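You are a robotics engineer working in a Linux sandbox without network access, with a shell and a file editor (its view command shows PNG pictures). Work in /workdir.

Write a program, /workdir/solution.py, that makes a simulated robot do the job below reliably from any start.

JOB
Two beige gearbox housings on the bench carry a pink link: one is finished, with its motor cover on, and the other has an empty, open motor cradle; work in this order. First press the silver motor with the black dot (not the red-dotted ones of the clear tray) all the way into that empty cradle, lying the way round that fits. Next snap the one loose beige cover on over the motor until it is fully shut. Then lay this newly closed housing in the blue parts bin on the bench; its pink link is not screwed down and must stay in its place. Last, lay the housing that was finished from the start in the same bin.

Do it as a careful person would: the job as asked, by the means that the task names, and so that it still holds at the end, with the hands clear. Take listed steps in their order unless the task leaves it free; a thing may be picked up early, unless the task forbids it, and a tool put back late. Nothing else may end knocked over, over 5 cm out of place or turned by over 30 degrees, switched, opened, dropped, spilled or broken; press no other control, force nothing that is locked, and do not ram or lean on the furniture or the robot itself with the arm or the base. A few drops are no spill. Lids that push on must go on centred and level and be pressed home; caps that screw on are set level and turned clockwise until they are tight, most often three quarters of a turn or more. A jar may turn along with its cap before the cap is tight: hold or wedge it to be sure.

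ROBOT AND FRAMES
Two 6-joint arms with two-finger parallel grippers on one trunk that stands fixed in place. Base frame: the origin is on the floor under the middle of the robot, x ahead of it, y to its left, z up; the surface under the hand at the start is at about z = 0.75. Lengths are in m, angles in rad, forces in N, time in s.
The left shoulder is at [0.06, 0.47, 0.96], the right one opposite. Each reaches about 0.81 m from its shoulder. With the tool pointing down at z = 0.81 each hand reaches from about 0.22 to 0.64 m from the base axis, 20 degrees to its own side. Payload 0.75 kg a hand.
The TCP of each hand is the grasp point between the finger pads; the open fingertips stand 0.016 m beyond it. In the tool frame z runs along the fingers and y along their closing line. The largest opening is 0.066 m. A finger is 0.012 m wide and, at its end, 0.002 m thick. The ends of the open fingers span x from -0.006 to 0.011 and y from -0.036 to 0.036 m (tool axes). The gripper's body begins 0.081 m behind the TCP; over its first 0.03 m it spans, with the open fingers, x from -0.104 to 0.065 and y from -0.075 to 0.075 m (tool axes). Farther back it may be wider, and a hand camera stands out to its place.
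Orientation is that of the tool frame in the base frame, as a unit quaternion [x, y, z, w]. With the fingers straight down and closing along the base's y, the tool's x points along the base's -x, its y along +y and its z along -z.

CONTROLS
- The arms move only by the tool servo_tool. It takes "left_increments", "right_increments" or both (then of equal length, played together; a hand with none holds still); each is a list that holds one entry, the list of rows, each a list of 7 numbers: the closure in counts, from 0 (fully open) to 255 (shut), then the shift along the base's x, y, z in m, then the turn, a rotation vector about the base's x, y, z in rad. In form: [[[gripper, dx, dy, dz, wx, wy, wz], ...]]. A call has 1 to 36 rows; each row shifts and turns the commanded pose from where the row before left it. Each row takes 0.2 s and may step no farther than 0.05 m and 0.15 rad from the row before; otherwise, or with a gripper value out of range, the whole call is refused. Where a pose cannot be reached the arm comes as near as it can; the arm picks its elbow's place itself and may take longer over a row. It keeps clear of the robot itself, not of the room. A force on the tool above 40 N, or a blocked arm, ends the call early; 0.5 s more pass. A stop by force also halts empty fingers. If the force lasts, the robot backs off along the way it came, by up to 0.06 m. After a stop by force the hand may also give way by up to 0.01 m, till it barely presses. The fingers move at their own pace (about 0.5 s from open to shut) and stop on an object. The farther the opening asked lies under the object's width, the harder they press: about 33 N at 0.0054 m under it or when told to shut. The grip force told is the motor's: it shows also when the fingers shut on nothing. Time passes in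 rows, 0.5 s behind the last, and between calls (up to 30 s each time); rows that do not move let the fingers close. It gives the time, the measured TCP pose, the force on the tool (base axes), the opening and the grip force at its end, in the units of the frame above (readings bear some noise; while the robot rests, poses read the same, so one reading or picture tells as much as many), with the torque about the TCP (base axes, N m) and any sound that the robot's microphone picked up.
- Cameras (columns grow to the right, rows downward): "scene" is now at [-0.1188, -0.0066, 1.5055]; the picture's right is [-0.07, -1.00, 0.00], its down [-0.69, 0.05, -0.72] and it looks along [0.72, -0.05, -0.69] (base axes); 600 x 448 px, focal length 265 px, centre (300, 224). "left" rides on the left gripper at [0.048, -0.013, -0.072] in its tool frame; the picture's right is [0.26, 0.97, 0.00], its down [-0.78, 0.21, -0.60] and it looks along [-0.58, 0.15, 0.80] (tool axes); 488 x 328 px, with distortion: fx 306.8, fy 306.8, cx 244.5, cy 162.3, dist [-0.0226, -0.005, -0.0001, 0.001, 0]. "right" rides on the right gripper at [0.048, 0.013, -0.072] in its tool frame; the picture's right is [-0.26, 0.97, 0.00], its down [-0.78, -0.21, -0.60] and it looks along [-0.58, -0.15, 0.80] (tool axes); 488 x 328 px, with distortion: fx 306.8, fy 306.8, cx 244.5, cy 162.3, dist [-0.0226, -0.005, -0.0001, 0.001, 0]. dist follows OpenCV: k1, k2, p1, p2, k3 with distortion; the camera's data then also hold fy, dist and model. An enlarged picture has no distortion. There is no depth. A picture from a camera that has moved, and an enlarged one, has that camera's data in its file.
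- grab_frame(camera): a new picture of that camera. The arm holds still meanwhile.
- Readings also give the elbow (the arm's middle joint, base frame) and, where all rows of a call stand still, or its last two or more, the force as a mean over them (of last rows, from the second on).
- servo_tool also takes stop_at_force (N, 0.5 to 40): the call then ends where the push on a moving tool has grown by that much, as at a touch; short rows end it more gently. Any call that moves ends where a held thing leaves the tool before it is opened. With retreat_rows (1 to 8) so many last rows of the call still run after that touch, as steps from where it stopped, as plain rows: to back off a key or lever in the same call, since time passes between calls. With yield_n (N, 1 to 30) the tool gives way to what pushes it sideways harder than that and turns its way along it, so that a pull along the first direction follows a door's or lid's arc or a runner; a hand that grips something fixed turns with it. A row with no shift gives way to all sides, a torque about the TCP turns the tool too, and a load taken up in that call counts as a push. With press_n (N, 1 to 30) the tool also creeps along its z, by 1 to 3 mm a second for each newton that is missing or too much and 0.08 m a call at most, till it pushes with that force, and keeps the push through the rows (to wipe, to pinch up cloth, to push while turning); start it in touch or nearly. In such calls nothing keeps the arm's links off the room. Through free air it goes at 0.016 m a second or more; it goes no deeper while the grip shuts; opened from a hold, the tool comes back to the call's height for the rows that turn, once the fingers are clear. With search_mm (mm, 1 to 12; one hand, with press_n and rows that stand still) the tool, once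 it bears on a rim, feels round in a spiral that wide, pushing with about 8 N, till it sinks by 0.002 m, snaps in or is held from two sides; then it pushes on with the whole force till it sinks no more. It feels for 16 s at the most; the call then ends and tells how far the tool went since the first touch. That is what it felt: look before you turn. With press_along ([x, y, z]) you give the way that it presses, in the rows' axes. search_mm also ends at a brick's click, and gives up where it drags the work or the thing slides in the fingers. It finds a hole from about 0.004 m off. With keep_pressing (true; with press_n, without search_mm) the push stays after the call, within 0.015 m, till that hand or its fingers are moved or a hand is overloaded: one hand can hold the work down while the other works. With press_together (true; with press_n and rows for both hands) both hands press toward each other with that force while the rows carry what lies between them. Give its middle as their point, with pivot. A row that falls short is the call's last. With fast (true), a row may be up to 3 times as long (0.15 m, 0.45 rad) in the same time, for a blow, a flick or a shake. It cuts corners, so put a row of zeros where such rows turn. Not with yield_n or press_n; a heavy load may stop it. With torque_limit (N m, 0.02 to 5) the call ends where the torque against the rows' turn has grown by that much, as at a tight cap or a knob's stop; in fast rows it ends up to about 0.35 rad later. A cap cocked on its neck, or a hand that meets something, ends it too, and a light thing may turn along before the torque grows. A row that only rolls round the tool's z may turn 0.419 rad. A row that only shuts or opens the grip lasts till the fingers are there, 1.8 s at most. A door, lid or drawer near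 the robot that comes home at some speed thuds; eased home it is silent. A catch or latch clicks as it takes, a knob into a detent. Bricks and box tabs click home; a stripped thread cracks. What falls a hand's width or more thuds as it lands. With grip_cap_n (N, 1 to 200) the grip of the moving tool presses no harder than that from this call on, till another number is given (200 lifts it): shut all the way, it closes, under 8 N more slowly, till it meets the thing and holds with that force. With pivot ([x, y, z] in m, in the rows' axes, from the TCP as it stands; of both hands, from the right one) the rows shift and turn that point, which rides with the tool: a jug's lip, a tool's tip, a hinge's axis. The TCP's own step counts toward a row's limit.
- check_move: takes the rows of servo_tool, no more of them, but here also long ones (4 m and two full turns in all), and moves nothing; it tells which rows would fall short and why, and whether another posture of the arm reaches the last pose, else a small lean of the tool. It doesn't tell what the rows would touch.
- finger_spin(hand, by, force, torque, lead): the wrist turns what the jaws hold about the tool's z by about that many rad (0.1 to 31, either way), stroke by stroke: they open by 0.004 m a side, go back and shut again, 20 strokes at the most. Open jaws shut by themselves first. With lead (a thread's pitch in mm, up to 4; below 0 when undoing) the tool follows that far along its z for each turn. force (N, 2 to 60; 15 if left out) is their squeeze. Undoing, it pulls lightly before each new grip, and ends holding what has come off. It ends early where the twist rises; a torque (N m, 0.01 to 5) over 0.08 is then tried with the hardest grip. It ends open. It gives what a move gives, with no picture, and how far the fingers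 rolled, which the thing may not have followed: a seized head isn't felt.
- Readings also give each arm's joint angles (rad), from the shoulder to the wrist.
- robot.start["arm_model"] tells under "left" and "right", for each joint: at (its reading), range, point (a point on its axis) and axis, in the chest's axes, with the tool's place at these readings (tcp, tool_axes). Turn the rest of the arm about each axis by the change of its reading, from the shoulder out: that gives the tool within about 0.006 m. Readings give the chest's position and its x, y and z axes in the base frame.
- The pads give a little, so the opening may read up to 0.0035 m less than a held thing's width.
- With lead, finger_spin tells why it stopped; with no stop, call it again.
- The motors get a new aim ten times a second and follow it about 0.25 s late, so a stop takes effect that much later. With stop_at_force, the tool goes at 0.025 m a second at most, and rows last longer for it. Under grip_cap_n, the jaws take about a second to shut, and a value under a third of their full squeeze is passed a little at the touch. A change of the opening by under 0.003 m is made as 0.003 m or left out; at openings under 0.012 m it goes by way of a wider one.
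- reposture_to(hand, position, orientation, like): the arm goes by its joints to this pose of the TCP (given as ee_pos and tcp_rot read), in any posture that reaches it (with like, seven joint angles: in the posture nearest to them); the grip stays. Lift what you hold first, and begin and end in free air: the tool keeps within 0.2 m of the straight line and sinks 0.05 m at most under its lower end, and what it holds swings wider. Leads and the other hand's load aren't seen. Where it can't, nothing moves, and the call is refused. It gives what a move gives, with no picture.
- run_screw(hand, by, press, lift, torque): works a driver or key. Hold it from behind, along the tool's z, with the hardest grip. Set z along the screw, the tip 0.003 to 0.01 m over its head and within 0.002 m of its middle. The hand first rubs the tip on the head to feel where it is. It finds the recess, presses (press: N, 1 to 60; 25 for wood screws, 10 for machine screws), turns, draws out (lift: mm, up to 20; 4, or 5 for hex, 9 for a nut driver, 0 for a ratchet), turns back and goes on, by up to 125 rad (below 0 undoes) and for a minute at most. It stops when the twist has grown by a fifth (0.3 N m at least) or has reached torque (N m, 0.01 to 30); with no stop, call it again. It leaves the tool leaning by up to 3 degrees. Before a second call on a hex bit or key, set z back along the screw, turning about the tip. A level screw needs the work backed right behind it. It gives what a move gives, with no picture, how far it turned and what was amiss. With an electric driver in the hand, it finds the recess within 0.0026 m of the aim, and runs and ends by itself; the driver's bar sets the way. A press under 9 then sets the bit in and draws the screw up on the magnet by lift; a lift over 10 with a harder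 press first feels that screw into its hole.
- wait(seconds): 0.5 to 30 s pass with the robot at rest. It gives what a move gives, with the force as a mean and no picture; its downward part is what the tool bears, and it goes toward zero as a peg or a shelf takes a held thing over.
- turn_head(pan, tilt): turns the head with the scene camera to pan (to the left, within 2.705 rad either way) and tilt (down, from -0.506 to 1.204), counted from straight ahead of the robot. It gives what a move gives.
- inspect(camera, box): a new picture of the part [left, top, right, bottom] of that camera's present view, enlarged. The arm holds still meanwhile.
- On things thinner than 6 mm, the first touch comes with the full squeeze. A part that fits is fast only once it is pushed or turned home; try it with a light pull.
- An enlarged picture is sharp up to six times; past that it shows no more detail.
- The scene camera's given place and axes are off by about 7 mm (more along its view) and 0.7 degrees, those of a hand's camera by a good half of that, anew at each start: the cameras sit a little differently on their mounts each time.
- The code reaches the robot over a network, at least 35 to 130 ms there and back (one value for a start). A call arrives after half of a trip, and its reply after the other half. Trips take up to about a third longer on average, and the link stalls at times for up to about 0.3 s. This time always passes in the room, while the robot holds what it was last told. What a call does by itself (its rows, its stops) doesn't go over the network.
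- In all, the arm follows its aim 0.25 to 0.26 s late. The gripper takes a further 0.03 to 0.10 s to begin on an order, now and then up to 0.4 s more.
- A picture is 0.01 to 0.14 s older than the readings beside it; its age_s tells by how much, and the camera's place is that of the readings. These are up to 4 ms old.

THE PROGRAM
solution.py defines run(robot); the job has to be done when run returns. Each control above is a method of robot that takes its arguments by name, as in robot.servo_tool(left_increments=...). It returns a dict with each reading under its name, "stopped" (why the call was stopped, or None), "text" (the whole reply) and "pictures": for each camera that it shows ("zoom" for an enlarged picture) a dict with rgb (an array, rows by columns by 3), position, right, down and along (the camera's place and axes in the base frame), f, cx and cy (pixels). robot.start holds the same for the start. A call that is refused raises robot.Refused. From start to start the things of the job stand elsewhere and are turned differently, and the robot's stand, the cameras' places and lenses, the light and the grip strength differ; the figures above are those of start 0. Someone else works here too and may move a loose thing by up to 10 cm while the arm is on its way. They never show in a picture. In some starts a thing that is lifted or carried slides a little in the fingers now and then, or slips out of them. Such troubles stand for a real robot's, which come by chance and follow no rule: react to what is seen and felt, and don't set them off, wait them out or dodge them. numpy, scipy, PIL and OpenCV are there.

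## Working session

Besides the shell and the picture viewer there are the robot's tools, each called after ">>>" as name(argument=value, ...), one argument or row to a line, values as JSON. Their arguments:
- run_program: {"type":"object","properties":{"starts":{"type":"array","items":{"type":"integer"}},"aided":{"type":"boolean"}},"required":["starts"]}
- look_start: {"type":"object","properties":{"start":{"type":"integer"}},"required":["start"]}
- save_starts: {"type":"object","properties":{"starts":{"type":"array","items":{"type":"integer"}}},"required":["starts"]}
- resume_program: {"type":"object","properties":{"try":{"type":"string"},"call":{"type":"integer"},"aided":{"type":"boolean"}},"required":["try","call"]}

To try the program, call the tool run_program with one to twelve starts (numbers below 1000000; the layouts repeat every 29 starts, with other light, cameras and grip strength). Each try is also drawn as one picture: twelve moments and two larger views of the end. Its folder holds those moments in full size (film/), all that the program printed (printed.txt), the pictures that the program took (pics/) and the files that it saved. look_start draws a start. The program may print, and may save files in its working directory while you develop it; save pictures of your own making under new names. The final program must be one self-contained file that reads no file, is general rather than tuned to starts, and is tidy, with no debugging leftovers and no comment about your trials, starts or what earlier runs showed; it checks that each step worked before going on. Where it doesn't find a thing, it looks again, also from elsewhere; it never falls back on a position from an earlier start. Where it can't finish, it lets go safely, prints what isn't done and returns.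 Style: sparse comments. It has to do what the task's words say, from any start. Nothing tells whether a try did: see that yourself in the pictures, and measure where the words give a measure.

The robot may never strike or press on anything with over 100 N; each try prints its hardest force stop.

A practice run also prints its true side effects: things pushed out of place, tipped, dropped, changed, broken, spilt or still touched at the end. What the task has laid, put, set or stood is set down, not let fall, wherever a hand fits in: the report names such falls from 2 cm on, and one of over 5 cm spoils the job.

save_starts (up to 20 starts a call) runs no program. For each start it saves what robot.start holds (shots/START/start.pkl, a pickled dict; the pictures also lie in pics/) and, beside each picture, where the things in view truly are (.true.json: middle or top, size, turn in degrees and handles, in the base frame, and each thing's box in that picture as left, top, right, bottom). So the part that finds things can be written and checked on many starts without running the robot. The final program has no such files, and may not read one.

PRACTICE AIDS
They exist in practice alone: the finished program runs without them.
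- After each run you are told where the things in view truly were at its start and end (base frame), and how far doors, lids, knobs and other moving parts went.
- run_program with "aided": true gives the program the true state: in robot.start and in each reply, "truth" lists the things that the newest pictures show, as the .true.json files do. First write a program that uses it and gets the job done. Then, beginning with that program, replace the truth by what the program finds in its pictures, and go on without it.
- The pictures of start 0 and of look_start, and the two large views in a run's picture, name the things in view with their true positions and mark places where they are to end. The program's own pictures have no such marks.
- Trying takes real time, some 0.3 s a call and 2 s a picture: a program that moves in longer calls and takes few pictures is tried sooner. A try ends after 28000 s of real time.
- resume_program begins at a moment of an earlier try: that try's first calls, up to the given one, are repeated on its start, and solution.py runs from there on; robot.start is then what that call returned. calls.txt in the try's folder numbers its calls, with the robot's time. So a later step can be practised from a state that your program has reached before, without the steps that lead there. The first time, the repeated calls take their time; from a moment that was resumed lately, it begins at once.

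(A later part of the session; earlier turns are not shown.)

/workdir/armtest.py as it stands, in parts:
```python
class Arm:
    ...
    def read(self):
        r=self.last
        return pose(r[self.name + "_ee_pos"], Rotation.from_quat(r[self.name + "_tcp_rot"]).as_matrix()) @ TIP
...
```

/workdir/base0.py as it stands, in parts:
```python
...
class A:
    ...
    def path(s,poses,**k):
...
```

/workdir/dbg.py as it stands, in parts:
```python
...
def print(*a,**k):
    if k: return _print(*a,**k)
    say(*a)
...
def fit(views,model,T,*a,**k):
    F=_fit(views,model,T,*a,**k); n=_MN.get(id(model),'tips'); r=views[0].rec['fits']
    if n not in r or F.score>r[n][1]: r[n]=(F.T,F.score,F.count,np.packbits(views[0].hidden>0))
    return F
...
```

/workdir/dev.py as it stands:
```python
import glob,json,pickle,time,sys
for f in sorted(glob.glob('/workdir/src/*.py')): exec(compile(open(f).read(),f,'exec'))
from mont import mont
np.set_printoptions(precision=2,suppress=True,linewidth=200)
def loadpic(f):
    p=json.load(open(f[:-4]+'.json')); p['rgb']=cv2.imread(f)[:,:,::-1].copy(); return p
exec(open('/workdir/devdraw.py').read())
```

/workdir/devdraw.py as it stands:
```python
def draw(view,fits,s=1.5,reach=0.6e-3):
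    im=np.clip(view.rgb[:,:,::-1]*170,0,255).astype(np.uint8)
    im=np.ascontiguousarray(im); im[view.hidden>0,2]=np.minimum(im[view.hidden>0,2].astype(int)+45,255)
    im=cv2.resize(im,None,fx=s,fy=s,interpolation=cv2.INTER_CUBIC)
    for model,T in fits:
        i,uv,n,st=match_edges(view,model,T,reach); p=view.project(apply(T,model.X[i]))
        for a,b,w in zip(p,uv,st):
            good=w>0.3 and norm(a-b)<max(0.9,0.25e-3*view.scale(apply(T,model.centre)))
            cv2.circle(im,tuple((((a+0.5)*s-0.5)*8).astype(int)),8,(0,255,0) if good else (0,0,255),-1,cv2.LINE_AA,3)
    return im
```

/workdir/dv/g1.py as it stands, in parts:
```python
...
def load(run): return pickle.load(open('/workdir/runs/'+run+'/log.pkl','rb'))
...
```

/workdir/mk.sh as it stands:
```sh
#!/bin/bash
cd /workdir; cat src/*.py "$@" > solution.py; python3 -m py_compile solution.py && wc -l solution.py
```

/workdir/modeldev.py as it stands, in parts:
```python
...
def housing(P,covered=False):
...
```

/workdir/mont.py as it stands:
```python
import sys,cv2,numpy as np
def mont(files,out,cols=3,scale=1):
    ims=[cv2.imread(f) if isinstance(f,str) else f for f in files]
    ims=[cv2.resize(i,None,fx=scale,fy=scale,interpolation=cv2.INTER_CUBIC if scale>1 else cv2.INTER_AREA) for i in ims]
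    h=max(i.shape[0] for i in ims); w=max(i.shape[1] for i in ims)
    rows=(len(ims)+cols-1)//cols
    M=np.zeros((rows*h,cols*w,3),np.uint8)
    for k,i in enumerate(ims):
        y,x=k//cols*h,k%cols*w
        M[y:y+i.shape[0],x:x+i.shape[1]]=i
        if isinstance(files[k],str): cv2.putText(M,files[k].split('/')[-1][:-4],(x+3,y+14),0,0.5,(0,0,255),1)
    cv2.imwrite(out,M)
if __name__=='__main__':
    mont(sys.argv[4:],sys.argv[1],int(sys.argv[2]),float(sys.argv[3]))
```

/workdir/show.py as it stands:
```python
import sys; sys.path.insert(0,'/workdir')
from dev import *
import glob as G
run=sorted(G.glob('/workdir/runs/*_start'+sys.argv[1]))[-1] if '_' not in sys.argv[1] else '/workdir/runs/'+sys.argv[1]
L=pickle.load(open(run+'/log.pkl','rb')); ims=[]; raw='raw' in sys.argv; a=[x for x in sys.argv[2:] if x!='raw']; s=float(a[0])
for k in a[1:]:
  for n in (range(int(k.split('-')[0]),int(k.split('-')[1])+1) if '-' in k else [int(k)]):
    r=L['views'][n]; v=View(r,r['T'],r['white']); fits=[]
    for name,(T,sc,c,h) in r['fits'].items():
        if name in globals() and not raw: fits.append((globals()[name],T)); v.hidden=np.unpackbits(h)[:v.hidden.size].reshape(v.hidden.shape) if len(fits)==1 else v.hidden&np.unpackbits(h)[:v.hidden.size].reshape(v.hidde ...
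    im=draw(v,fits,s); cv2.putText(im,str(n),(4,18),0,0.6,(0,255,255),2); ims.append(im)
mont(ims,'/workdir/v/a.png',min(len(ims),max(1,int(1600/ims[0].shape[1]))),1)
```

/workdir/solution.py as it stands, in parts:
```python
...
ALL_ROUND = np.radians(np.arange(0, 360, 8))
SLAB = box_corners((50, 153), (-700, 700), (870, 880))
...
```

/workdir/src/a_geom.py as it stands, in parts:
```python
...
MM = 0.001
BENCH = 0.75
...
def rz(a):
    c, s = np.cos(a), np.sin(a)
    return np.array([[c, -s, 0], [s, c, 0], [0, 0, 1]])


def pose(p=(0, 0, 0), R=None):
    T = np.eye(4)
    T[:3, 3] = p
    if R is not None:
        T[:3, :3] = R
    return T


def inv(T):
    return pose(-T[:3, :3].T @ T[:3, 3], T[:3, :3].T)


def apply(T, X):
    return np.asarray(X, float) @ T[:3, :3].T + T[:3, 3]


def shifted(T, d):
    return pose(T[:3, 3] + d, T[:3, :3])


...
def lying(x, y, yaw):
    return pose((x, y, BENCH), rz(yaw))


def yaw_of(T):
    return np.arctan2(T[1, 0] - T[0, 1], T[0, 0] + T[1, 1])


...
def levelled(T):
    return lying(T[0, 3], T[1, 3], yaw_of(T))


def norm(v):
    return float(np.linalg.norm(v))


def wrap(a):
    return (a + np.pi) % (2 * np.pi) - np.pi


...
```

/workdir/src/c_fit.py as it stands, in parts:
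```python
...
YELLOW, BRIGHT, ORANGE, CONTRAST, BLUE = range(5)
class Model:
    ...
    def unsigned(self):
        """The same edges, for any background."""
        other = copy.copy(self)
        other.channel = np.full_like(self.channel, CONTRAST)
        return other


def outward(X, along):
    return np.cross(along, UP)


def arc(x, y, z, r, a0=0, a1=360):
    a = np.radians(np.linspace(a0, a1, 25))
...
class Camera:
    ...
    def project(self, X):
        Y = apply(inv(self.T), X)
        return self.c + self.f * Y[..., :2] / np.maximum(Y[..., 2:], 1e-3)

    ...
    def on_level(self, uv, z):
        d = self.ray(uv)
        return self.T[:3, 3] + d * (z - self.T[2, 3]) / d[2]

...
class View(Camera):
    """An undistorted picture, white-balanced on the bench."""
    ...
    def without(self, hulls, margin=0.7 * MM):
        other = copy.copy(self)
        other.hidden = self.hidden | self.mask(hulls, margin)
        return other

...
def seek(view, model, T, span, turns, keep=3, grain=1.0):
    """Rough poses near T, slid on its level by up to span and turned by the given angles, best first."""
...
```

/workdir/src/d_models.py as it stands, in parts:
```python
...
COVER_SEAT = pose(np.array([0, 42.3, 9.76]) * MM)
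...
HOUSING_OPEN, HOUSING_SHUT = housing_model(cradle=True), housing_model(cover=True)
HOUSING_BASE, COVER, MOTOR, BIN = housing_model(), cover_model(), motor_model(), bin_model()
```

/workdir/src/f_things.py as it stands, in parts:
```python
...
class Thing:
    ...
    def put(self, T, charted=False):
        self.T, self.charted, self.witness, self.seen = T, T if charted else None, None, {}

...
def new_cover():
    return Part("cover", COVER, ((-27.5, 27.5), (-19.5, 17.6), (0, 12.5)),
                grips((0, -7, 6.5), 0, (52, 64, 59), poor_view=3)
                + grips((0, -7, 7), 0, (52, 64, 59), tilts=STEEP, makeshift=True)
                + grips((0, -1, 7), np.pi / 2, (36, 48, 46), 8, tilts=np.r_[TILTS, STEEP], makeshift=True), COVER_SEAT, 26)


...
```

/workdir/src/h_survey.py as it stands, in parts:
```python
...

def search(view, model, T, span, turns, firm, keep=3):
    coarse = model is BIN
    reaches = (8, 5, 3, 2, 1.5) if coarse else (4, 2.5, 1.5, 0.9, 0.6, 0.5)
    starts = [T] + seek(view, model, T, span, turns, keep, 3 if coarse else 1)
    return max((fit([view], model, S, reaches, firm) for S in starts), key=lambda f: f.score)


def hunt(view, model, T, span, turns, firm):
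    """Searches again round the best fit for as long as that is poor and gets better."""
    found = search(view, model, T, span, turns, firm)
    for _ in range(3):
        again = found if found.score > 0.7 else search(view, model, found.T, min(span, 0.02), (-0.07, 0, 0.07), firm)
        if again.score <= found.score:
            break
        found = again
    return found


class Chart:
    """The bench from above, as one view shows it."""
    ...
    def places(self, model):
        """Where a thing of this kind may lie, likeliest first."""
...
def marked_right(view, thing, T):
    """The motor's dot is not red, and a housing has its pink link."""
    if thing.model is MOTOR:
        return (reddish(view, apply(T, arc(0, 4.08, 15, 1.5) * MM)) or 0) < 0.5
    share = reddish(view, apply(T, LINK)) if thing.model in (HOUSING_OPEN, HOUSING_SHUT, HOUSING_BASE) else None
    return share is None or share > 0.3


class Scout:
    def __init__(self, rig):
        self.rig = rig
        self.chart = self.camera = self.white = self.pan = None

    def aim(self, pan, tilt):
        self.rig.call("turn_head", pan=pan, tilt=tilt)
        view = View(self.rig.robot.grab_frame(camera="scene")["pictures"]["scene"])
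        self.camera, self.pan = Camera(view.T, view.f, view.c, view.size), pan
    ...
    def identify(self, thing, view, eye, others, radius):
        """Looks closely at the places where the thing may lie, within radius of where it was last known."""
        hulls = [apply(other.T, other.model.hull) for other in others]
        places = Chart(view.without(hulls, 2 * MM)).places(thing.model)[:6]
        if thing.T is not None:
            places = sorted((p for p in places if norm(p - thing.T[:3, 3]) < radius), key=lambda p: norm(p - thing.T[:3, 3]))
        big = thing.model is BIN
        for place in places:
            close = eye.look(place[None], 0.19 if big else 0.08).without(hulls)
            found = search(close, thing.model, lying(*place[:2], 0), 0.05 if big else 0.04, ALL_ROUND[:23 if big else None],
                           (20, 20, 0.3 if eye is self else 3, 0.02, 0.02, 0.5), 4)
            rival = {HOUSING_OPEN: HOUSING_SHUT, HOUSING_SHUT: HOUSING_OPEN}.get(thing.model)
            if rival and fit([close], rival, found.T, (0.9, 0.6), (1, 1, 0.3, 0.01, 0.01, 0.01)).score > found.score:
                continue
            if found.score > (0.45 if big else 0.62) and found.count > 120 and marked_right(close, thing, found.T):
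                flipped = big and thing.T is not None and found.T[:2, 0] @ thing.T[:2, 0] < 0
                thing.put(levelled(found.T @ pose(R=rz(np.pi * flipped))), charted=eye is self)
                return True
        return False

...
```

```bash
cd /workdir && python3 show.py 87 1 8 9 17; cp v/a.png v/b.png; python3 show.py 80 1 8 13; cp v/a.png v/c.png; python3 show.py 86 1 8 9 40 41 83 114; python3 - <<'E'
import cv2,numpy as np
a=cv2.imread('/workdir/v/b.png');b=cv2.imread('/workdir/v/c.png');print(a.shape,b.shape)
W=max(a.shape[1],b.shape[1]); pad=lambda x:np.pad(x,((0,0),(0,W-x.shape[1]),(0,0)))
cv2.imwrite('/workdir/v/b.png',np.vstack([pad(a),pad(b)]))
E
python3 - <<'E'
import pickle,numpy as np
L=pickle.load(open('/workdir/runs/040_start86/log.pkl','rb'))
for c,k,r,aims in L['calls']:
    if 337<=r['time']<=348: print('%.1f w%.1f g%.0f z%.1f'%(r['time'],r['right_width']*1e3,r['right_grip_force'],r['right_ee_pos'][2]*1e3),np.round(r['right_force']),end=' | ')
E
```

```text
(896, 1200, 3) (448, 1200, 3)
337.8 w64.4 g0 z775.4 [ -8. -14.   2.] | 339.2 w64.4 g0 z767.5 [ 7. 15. -1.] | 340.2 w64.4 g0 z766.2 [ 7. 14. -2.] | 341.2 w64.4 g0 z765.7 [ 6. 10. -6.] | 342.2 w64.4 g0 z765.7 [ 9. 22. -6.] | 343.2 w64.4 g0 z766.5 [ 2.  3. -5.] | 344.2 w64.4 g0 z766.8 [ -6. -11.  -1.] | 345.9 w54.6 g23 z767.1 [1. 3. 1.] | 347.1 w63.7 g0 z767.5 [ -5. -10.   0.] | 
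```

View /workdir/v/b.png

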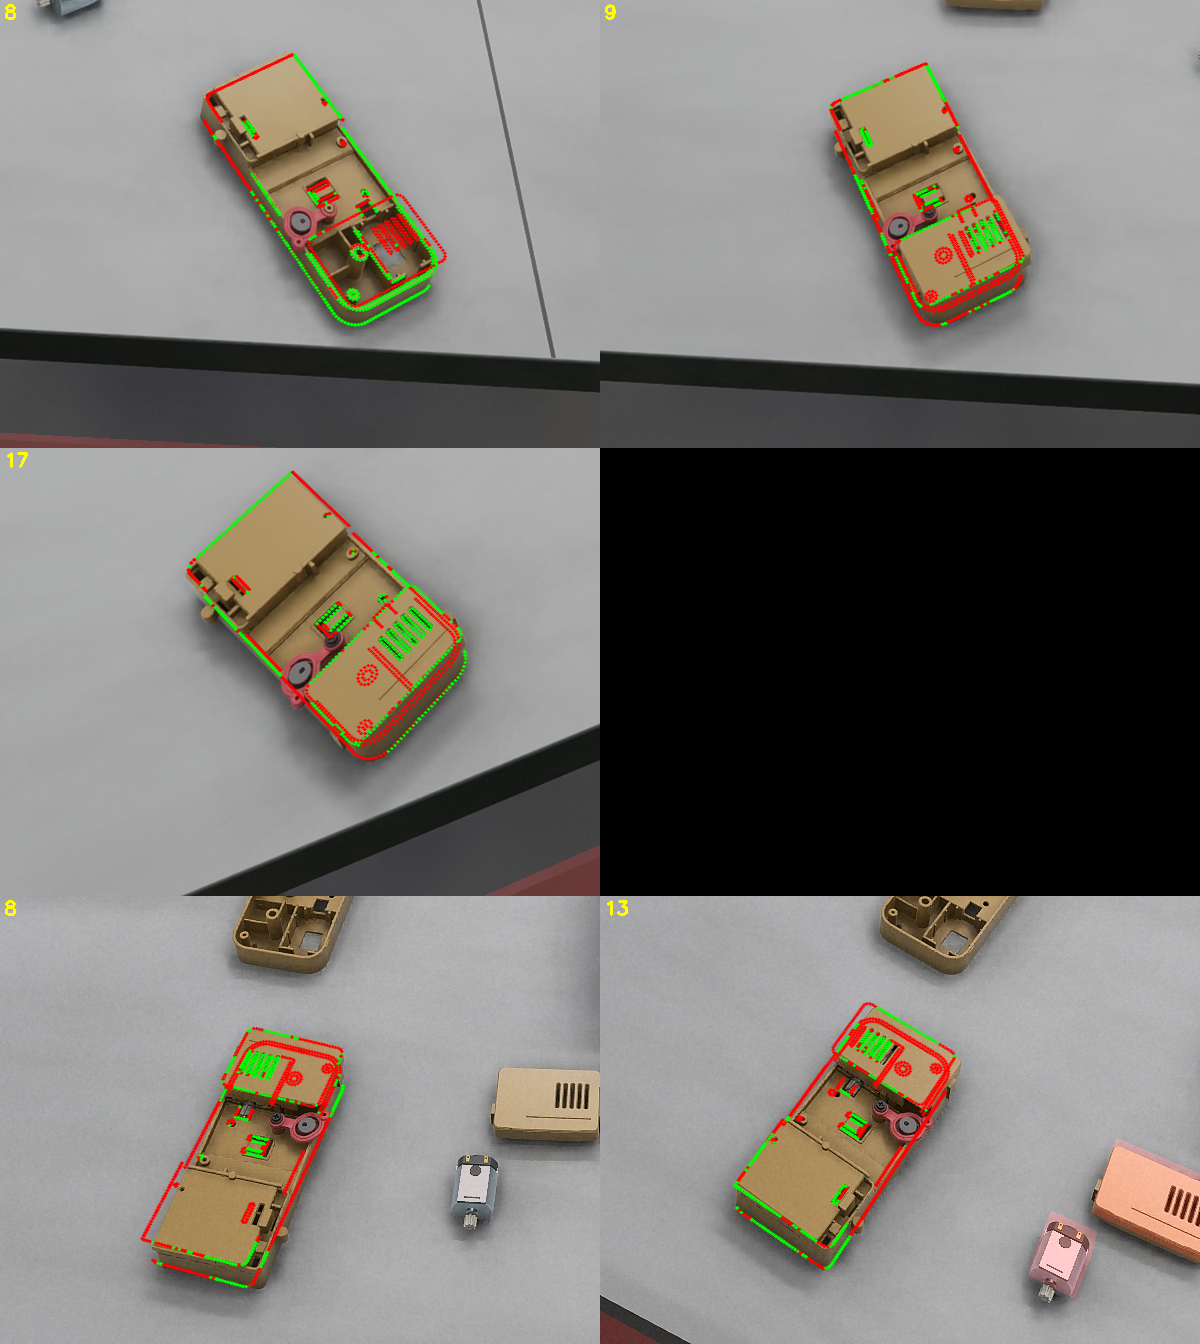

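View /workdir/v/a.png

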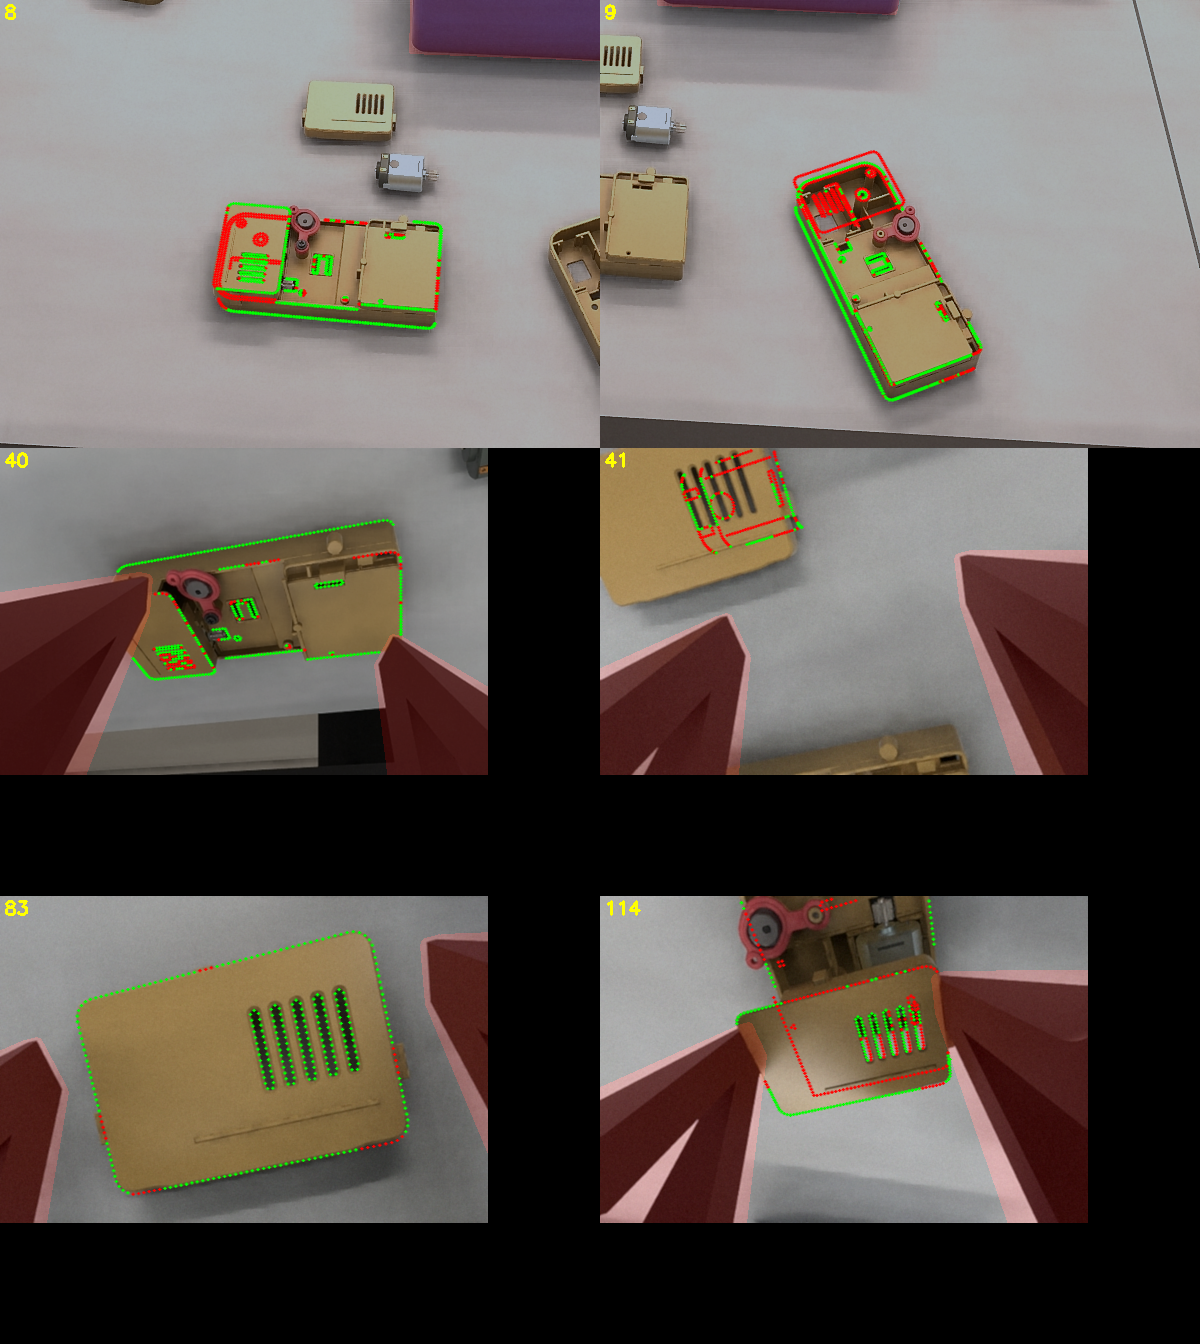

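```bash
cd /workdir && cat > dv/idn.py <<'E'
import sys,re; sys.path.insert(0,'/workdir')
from dev import *
from multiprocessing import Pool
cv2.setNumThreads(1)
cases=[]; seen=set(); rng=np.random.default_rng(0)
for run in sorted(glob.glob('/workdir/runs/0[34]*_start*'),reverse=True):
    n=run.split('start')[1]
    if n in seen or not glob.glob(run+'/log.pkl'): continue
    txt=open(run+'/log.txt').read(); m=re.search(r'identify blue bin True .* v(\d+)',txt)
    if not m: continue
    seen.add(n); L=pickle.load(open(run+'/log.pkl','rb')); v0=int(m.group(1))
    for name,mn in (('housing with the loose link','HOUSING_OPEN'),('finished housing','HOUSING_SHUT'),('cover','COVER'),('motor','MOTOR')):
        m=re.search(r'identify %s True \(([-\d.]+) ([-\d.]+) [\d.]+ \| ([-\d.]+)'%name,txt)
        if not m: continue
        x,y,a=map(float,m.groups()); T=lying(x*MM,y*MM,np.radians(a)); best=None
        for r in L['views'][v0+1:v0+9]:
            if r['rgb'].shape[1]!=600 or r['f']<900 or r['t']>L['views'][v0]['t']+1: continue
            c=Camera(r['T'],r['f'],np.array([r['cx'],r['cy']]),None); uv=c.project(apply(T,globals()[mn].hull))
            e=min(uv.min(),(np.array([600,448])-uv).min())
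            if e>5 and (best is None or e>best[0]): best=(e,r)
        if best: cases.append((n,mn,T,{k:best[1][k] for k in('rgb','f','cx','cy','T','white')},rng.normal(size=2)*0.012))
def work(c):
    n,mn,T,r,d=c; model=globals()[mn]; v=View(r,r['T'],r['white']).without([SLAB]); S=lying(T[0,3]+d[0],T[1,3]+d[1],0); out=[]
    rival={HOUSING_OPEN:HOUSING_SHUT,HOUSING_SHUT:HOUSING_OPEN}.get(model)
    for f in (lambda:search(v,model,S,0.04,ALL_ROUND,(20,20,0.3,0.02,0.02,0.5),4),
              lambda:hunt(v,model,S,0.04,ALL_ROUND,(20,20,0.3,0.02,0.02,0.5)),
              lambda:hunt(v,model,S,0.04,ALL_ROUND,(30,30,30,0.02,0.02,0.5))):
        F=f(); rs=fit([v],rival,F.T,(0.9,0.6),(1,1,0.3,0.01,0.01,0.01)).score if rival else 0
        out.append((F.score,rs,(F.T[2,3]-BENCH)*1e3,np.degrees(wrap(yaw_of(F.T)-yaw_of(T)))))
    return n,mn,out
with Pool(2) as p: R=p.map(work,cases)
for mn in ('HOUSING_OPEN','HOUSING_SHUT','COVER','MOTOR'):
    A=np.array([o for n,m,o in R if m==mn]); print(mn,len(A),'mean',A[:,:,0].mean(0),'min',A[:,:,0].min(0),'margin min',(A[:,:,0]-A[:,:,1]).min(0))
    for n,m,o in R:
        if m==mn and min(x[0] for x in o)<0.7: print('  ',n,' | '.join('%.2f r%.2f z%.0f y%.0f'%x for x in o))
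E
time python3 dv/idn.py
```

```text
HOUSING_OPEN 29 mean [0.85 0.85 0.91] min [0.67 0.67 0.71] margin min [0.18 0.18 0.14]
   87 0.67 r0.37 z0 y-0 | 0.67 r0.37 z0 y-0 | 0.92 r0.58 z13 y0
   82 0.68 r0.43 z-0 y0 | 0.71 r0.43 z-0 y0 | 0.93 r0.57 z-11 y-0
HOUSING_SHUT 29 mean [0.82 0.85 0.92] min [0.46 0.62 0.86] margin min [0.17 0.23 0.36]
   87 0.59 r0.36 z0 y-1 | 0.62 r0.36 z0 y-1 | 0.86 r0.49 z13 y-2
   81 0.46 r0.28 z0 y-2 | 0.69 r0.40 z0 y0 | 0.86 r0.49 z15 y0
   80 0.46 r0.29 z0 y2 | 0.89 r0.55 z0 y-0 | 0.90 r0.54 z6 y0
   68 0.63 r0.40 z-0 y-0 | 0.65 r0.42 z-0 y-0 | 0.93 r0.52 z-14 y1
   14 0.70 r0.44 z0 y0 | 0.77 r0.46 z0 y-0 | 0.91 r0.54 z11 y0
COVER 28 mean [0.86 0.86 0.89] min [0.46 0.47 0.49] margin min [0.46 0.47 0.49]
   86 0.60 r0.00 z0 y-1 | 0.67 r0.00 z0 y-0 | 0.52 r0.00 z20 y179
   75 0.46 r0.00 z0 y1 | 0.47 r0.00 z0 y1 | 0.49 r0.00 z6 y1
MOTOR 28 mean [0.88 0.88 0.88] min [0.73 0.73 0.8 ] margin min [0.73 0.73 0.8 ]
real	5m2.674s
user	9m41.856s
sys	0m2.405s
```

```bash
cd /workdir && sed -n '1,/^def work/p' dv/idn.py | head -n -1 > dv/idn_cases.py && cat dv/idn_cases.py > dv/idn2.py && cat >> dv/idn2.py <<'E'
pickle.dump(cases,open('/workdir/dv/cases.pkl','wb'))
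ims=[]
for n,mn,T,r,d in cases:
    if mn=='COVER' and n in('86','75','87','59'):
        v=View(r,r['T'],r['white']); uv=v.project(apply(T,COVER.centre)).astype(int); sl=np.s_[max(0,uv[1]-60):uv[1]+60,max(0,uv[0]-80):uv[0]+80]
        a=cv2.resize(np.ascontiguousarray(r['rgb'][sl][:,:,::-1]),None,fx=2.5,fy=2.5); cv2.putText(a,n,(3,15),0,0.6,(0,0,255),2)
        b=cv2.resize(np.clip(60+v.planes[sl][:,:,0]*300,0,255).astype(np.uint8),None,fx=2.5,fy=2.5)
        ims+=[a,cv2.cvtColor(b,cv2.COLOR_GRAY2BGR)]
mont(ims,'/workdir/v/a.png',4,1)
E
python3 dv/idn2.py
```

```text
(no output)
```

View /workdir/v/a.png

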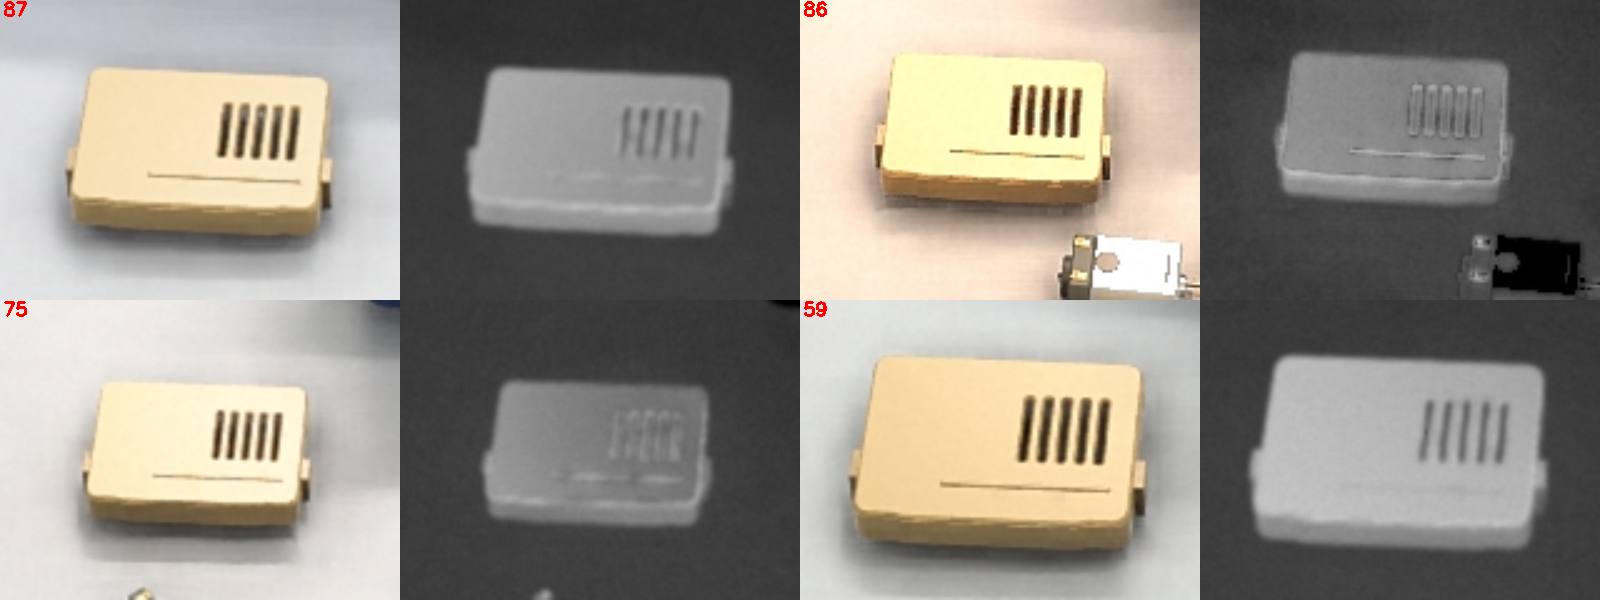

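```bash
cd /workdir && python3 - <<'E'
def sub(f,a,b):
    s=open(f).read(); assert s.count(a)==1,(f,a,s.count(a)); open(f,'w').write(s.replace(a,b))
h='/workdir/src/h_survey.py'; c='/workdir/src/c_fit.py'
sub(c,'''        other.channel = np.full_like(self.channel, CONTRAST)
        return other
''','''        other.channel = np.full_like(self.channel, CONTRAST)
        return other

    def bleached(self):
        """The same edges, where glare has turned a beige top white."""
        other = copy.copy(self)
        other.channel = np.where((self.channel == YELLOW) & (self.face[:, 2] > 0.9), BRIGHT, self.channel)
        return other
''')
sub(h,'''def hunt(view, model, T, span, turns, firm):
    """Searches again round the best fit for as long as that is poor and gets better."""
    found = search(view, model, T, span, turns, firm)
    for _ in range(3):
        again = found if found.score > 0.7 else search(view, model, found.T, min(span, 0.02), (-0.07, 0, 0.07), firm)
        if again.score <= found.score:
            break
        found = again
    return found
''','''def hunt(view, model, T, span, turns, firm):
    """Searches again round the best fit for as long as that is poor and gets better."""
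    found = search(view, model, T, span, turns, firm)
    for _ in range(3):
        again = found if found.score > 0.7 else search(view, model, found.T, min(span, 0.02), (-0.07, 0, 0.07), firm)
        if again.score <= found.score:
            break
        found = again
    if found.score < 0.7 and model is COVER:
        return max(found, hunt(view, model.bleached(), T, span, turns, firm), key=lambda f: f.score)
    return found
''')
sub(h,'''            found = search(close, thing.model, lying(*place[:2], 0), 0.05 if big else 0.04, ALL_ROUND[:23 if big else None],
                           (20, 20, 0.3 if eye is self else 3, 0.02, 0.02, 0.5), 4)
''','''            found = hunt(close, thing.model, lying(*place[:2], 0), 0.05 if big else 0.04, ALL_ROUND[:23 if big else None],
                         (30, 30, 30, 0.02, 0.02, 0.5))
''')
sub(h,'''                flipped = big and thing.T is not None and found.T[:2, 0] @ thing.T[:2, 0] < 0
                thing.put(levelled(found.T @ pose(R=rz(np.pi * flipped))), charted=eye is self)
''','''                middle = apply(found.T, thing.model.centre)
                T = shifted(found.T, close.on_level(close.project(middle), BENCH + thing.model.centre[2]) - middle)
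                flipped = big and thing.T is not None and T[:2, 0] @ thing.T[:2, 0] < 0
                thing.put(levelled(T @ pose(R=rz(np.pi * flipped))), charted=eye is self)
''')
sub(h,'''.places(thing.model)[:6]''','''.places(thing.model)[:8]''')
sub(h,'''def search(view, model, T, span, turns, firm, keep=3):''','''def search(view, model, T, span, turns, firm):''')
sub(h,'''seek(view, model, T, span, turns, keep, 3 if coarse else 1)''','''seek(view, model, T, span, turns, 4 if len(turns) > 10 else 3, 3 if coarse else 1)''')
E
cat > dv/idn3.py <<'E'
import sys,re; sys.path.insert(0,'/workdir')
from dev import *
from multiprocessing import Pool
cv2.setNumThreads(1)
cases=pickle.load(open('/workdir/dv/cases.pkl','rb'))
def work(c):
    n,mn,T,r,d,test=c; model=globals()[test]; v=View(r,r['T'],r['white']).without([SLAB]); S=lying(T[0,3]+d[0],T[1,3]+d[1],0)
    t=time.time(); F=hunt(v,model,S,0.04,ALL_ROUND,(30,30,30,0.02,0.02,0.5))
    B=fit([v],model.bleached(),F.T,(0.9,0.6))
    return n,mn,test,F.score,B.score,(F.T[2,3]-BENCH)*1e3,np.degrees(wrap(yaw_of(F.T)-yaw_of(T))),time.time()-t,norm((F.T-T)[:2,3])*1e3
jobs=[c+('COVER',) for c in cases if c[1]=='COVER']+[c+('COVER',) for c in cases[:24] if c[1].startswith('HOUS')]
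with Pool(2) as p: R=p.map(work,jobs)
print(' | '.join('%s %.2f/%.2f z%.0f y%.0f %.0fs'%(r[0],*r[3:8]) for r in R if r[1]==r[2]))
print('on housings',' | '.join('%s %s %.2f d%.0f'%(r[0],r[1][-4:],r[3],r[8]) for r in R if r[1]!=r[2]))
E
time python3 dv/idn3.py
```

```text
87 0.80/0.95 z13 y-0 2s | 86 0.92/0.89 z-4 y-1 3s | 85 0.93/0.92 z3 y-0 3s | 84 0.90/0.87 z0 y-0 1s | 81 0.95/0.92 z14 y-0 1s | 82 0.92/0.80 z-11 y0 1s | 80 0.95/0.80 z8 y-0 1s | 78 0.94/0.96 z-11 y-0 3s | 77 0.93/0.82 z-0 y0 1s | 76 0.94/0.98 z14 y-0 1s | 75 0.97/0.97 z-13 y-0 3s | 74 0.91/0.96 z-3 y0 1s | 73 0.83/0.96 z-2 y0 1s | 71 0.91/0.89 z0 y0 1s | 70 0.93/0.86 z-1 y0 1s | 69 0.93/0.91 z-7 y-0 1s | 68 0.97/0.83 z-14 y-0 2s | 67 0.95/0.93 z-5 y-0 1s | 59 0.88/0.91 z6 y0 2s | 58 0.89/0.84 z6 y-0 1s | 66 0.95/0.80 z9 y-0 1s | 5 0.91/0.78 z14 y-0 1s | 3 0.92/0.85 z-10 y-0 1s | 14 0.82/0.95 z13 y0 1s | 64 0.96/0.68 z8 y-0 2s | 62 0.96/0.99 z-3 y0 1s | 60 0.89/0.82 z6 y0 1s | 37 0.94/0.85 z-5 y-0 1s
on housings 87 OPEN 0.39 d7 | 87 SHUT 0.80 d54 | 86 OPEN 0.35 d29 | 86 SHUT 0.94 d41 | 85 OPEN 0.35 d33 | 85 SHUT 0.84 d43 | 84 OPEN 0.38 d38 | 84 SHUT 0.93 d43 | 83 OPEN 0.40 d42 | 83 SHUT 0.89 d43 | 81 OPEN 0.41 d28 | 81 SHUT 0.99 d40 | 82 OPEN 0.37 d8
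real	0m36.906s
user	1m10.297s
sys	0m1.202s
```

```bash
cd /workdir && python3 - <<'E'
def sub(f,a,b):
    s=open(f).read(); assert s.count(a)==1,(f,a,s.count(a)); open(f,'w').write(s.replace(a,b))
h='/workdir/src/h_survey.py'; f='/workdir/src/f_things.py'
sub(h,'''            rival = {HOUSING_OPEN: HOUSING_SHUT, HOUSING_SHUT: HOUSING_OPEN}.get(thing.model)
            if rival and fit([close], rival, found.T, (0.9, 0.6), (1, 1, 0.3, 0.01, 0.01, 0.01)).score > found.score:
                continue
            if found.score > (0.45 if big else 0.62) and found.count > 120 and marked_right(close, thing, found.T):
''','''            good = found.score > (0.45 if big else 0.62) and found.count > 120
            if good and marked_right(close, thing, found.T) and not mistaken(close, thing.model, found):
''')
sub(h,'''class Scout:''','''def mistaken(view, model, found):
    """Whether what was found is the other housing, or a cover that sits on a housing."""
    reaches, firm = (1.5, 0.9, 0.6), (1, 1, 1, 0.01, 0.01, 0.01)
    if model is COVER:
        return fit([view], HOUSING_BASE, found.T @ inv(COVER_SEAT), reaches, firm).score > 0.45
    rival = {HOUSING_OPEN: HOUSING_SHUT, HOUSING_SHUT: HOUSING_OPEN}.get(model)
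    return rival is not None and fit([view], rival, found.T, reaches, firm).score > found.score


class Scout:''')
sub(f,'poor_view=3)','poor_view=8)')
E
sed -i 's/B=fit(\[v\],model.bleached(),F.T,(0.9,0.6))/B=fit([v],HOUSING_BASE,F.T@inv(COVER_SEAT),(1.5,0.9,0.6),(1,1,1,.01,.01,.01))/; s/%s %s %.2f d%.0f'"'"'%(r\[0\],r\[1\]\[-4:\],r\[3\],r\[8\])/%s %s %.2f %.2f'"'"'%(r[0],r[1][-4:],r[3],r[4])/; s/cases\[:24\] if c\[1\].startswith(.HOUS.)/cases if c[1]=="HOUSING_SHUT"/' dv/idn3.py; python3 dv/idn3.py | sed 's/ z[-0-9]* y[-0-9]* [0-9]*s//g'; cat dv/plan2.py | head -50
```

```text
87 0.80/0.03 | 86 0.92/0.02 | 85 0.93/0.08 | 84 0.90/0.02 | 81 0.95/0.02 | 82 0.92/0.03 | 80 0.95/0.01 | 78 0.94/0.00 | 77 0.93/0.03 | 76 0.94/0.02 | 75 0.97/0.07 | 74 0.91/0.05 | 73 0.83/0.01 | 71 0.91/0.01 | 70 0.93/0.01 | 69 0.93/0.03 | 68 0.97/0.01 | 67 0.95/0.03 | 59 0.88/0.02 | 58 0.89/0.03 | 66 0.95/0.01 | 5 0.91/0.03 | 3 0.92/0.01 | 14 0.82/0.03 | 64 0.96/0.00 | 62 0.96/0.03 | 60 0.89/0.07 | 37 0.94/0.01
on housings 87 SHUT 0.80 0.85 | 86 SHUT 0.94 0.88 | 85 SHUT 0.84 0.94 | 84 SHUT 0.93 0.87 | 83 SHUT 0.89 0.93 | 81 SHUT 0.99 0.78 | 82 SHUT 0.94 0.90 | 80 SHUT 0.91 0.86 | 78 SHUT 0.88 0.96 | 77 SHUT 0.86 0.91 | 76 SHUT 0.41 0.06 | 75 SHUT 0.41 0.00 | 74 SHUT 0.94 0.94 | 73 SHUT 0.95 0.93 | 71 SHUT 0.86 0.93 | 70 SHUT 0.37 0.01 | 69 SHUT 0.92 0.87 | 68 SHUT 0.38 0.16 | 67 SHUT 0.85 0.84 | 59 SHUT 0.29 0.10 | 58 SHUT 0.82 0.88 | 66 SHUT 0.94 0.89 | 5 SHUT 0.37 0.01 | 3 SHUT 0.88 0.89 | 14 SHUT 0.94 0.87 | 64 SHUT 0.85 0.92 | 62 SHUT 0.86 0.93 | 60 SHUT 0.95 0.86 | 37 SHUT 0.92 0.89
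exec(open('/workdir/dv/plan.py').read().split("if __name__")[0])
def ps(T): return '(%.0f %.0f %.0f)'%(*T[:2,3]*1e3,np.degrees(yaw_of(T)))
for s in (map(int,sys.argv[1:]) if sys.argv[1:] else range(29)):
    job=mock(s); job.loose=[job.bin,job.fresh,job.finished]; out=[]; t0=time.time()
    job.scout.survey=lambda *a:[]
    def take(thing,planner):
        p,last=planner()
        if p is None: raise Trouble('no way '+thing.name)
        out.append('%s:%s %.1f t%.0f%s'%(thing.name[:3],p.arm.name[0],p.cost,np.degrees(np.arcsin(p.grip.G[2,0])),'' if last else ps(p.goal))); job.cur=thing; return p,last
    job.take=take
    def leg(p,last): job.cur.put(p.goal)
    job.leg=leg
    def slide(goal): out.append('pull %.0f'%(apart(goal,job.bin.T)[0]*1e3)); job.bin_home=job.bin.T; job.bin.put(goal)
    job.slide_bin=slide
    try:
        for h in (job.fresh,job.finished):
            job.fetch_bin()
            a,g=job.bring(h,lambda:job.route(h,lambda arm:[job.bin.T@S for S in job.berths(h)])); job.loose.remove(h); job.bin.contents[h]=inv(job.bin.T)@g
    except Trouble as e: out.append('!!! '+str(e))
    print(s,' | '.join(out),'%.0fs'%(time.time()-t0),flush=True)
```

```bash
cd /workdir && ./mk.sh dbg.py
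```

```text
1990 solution.py
```

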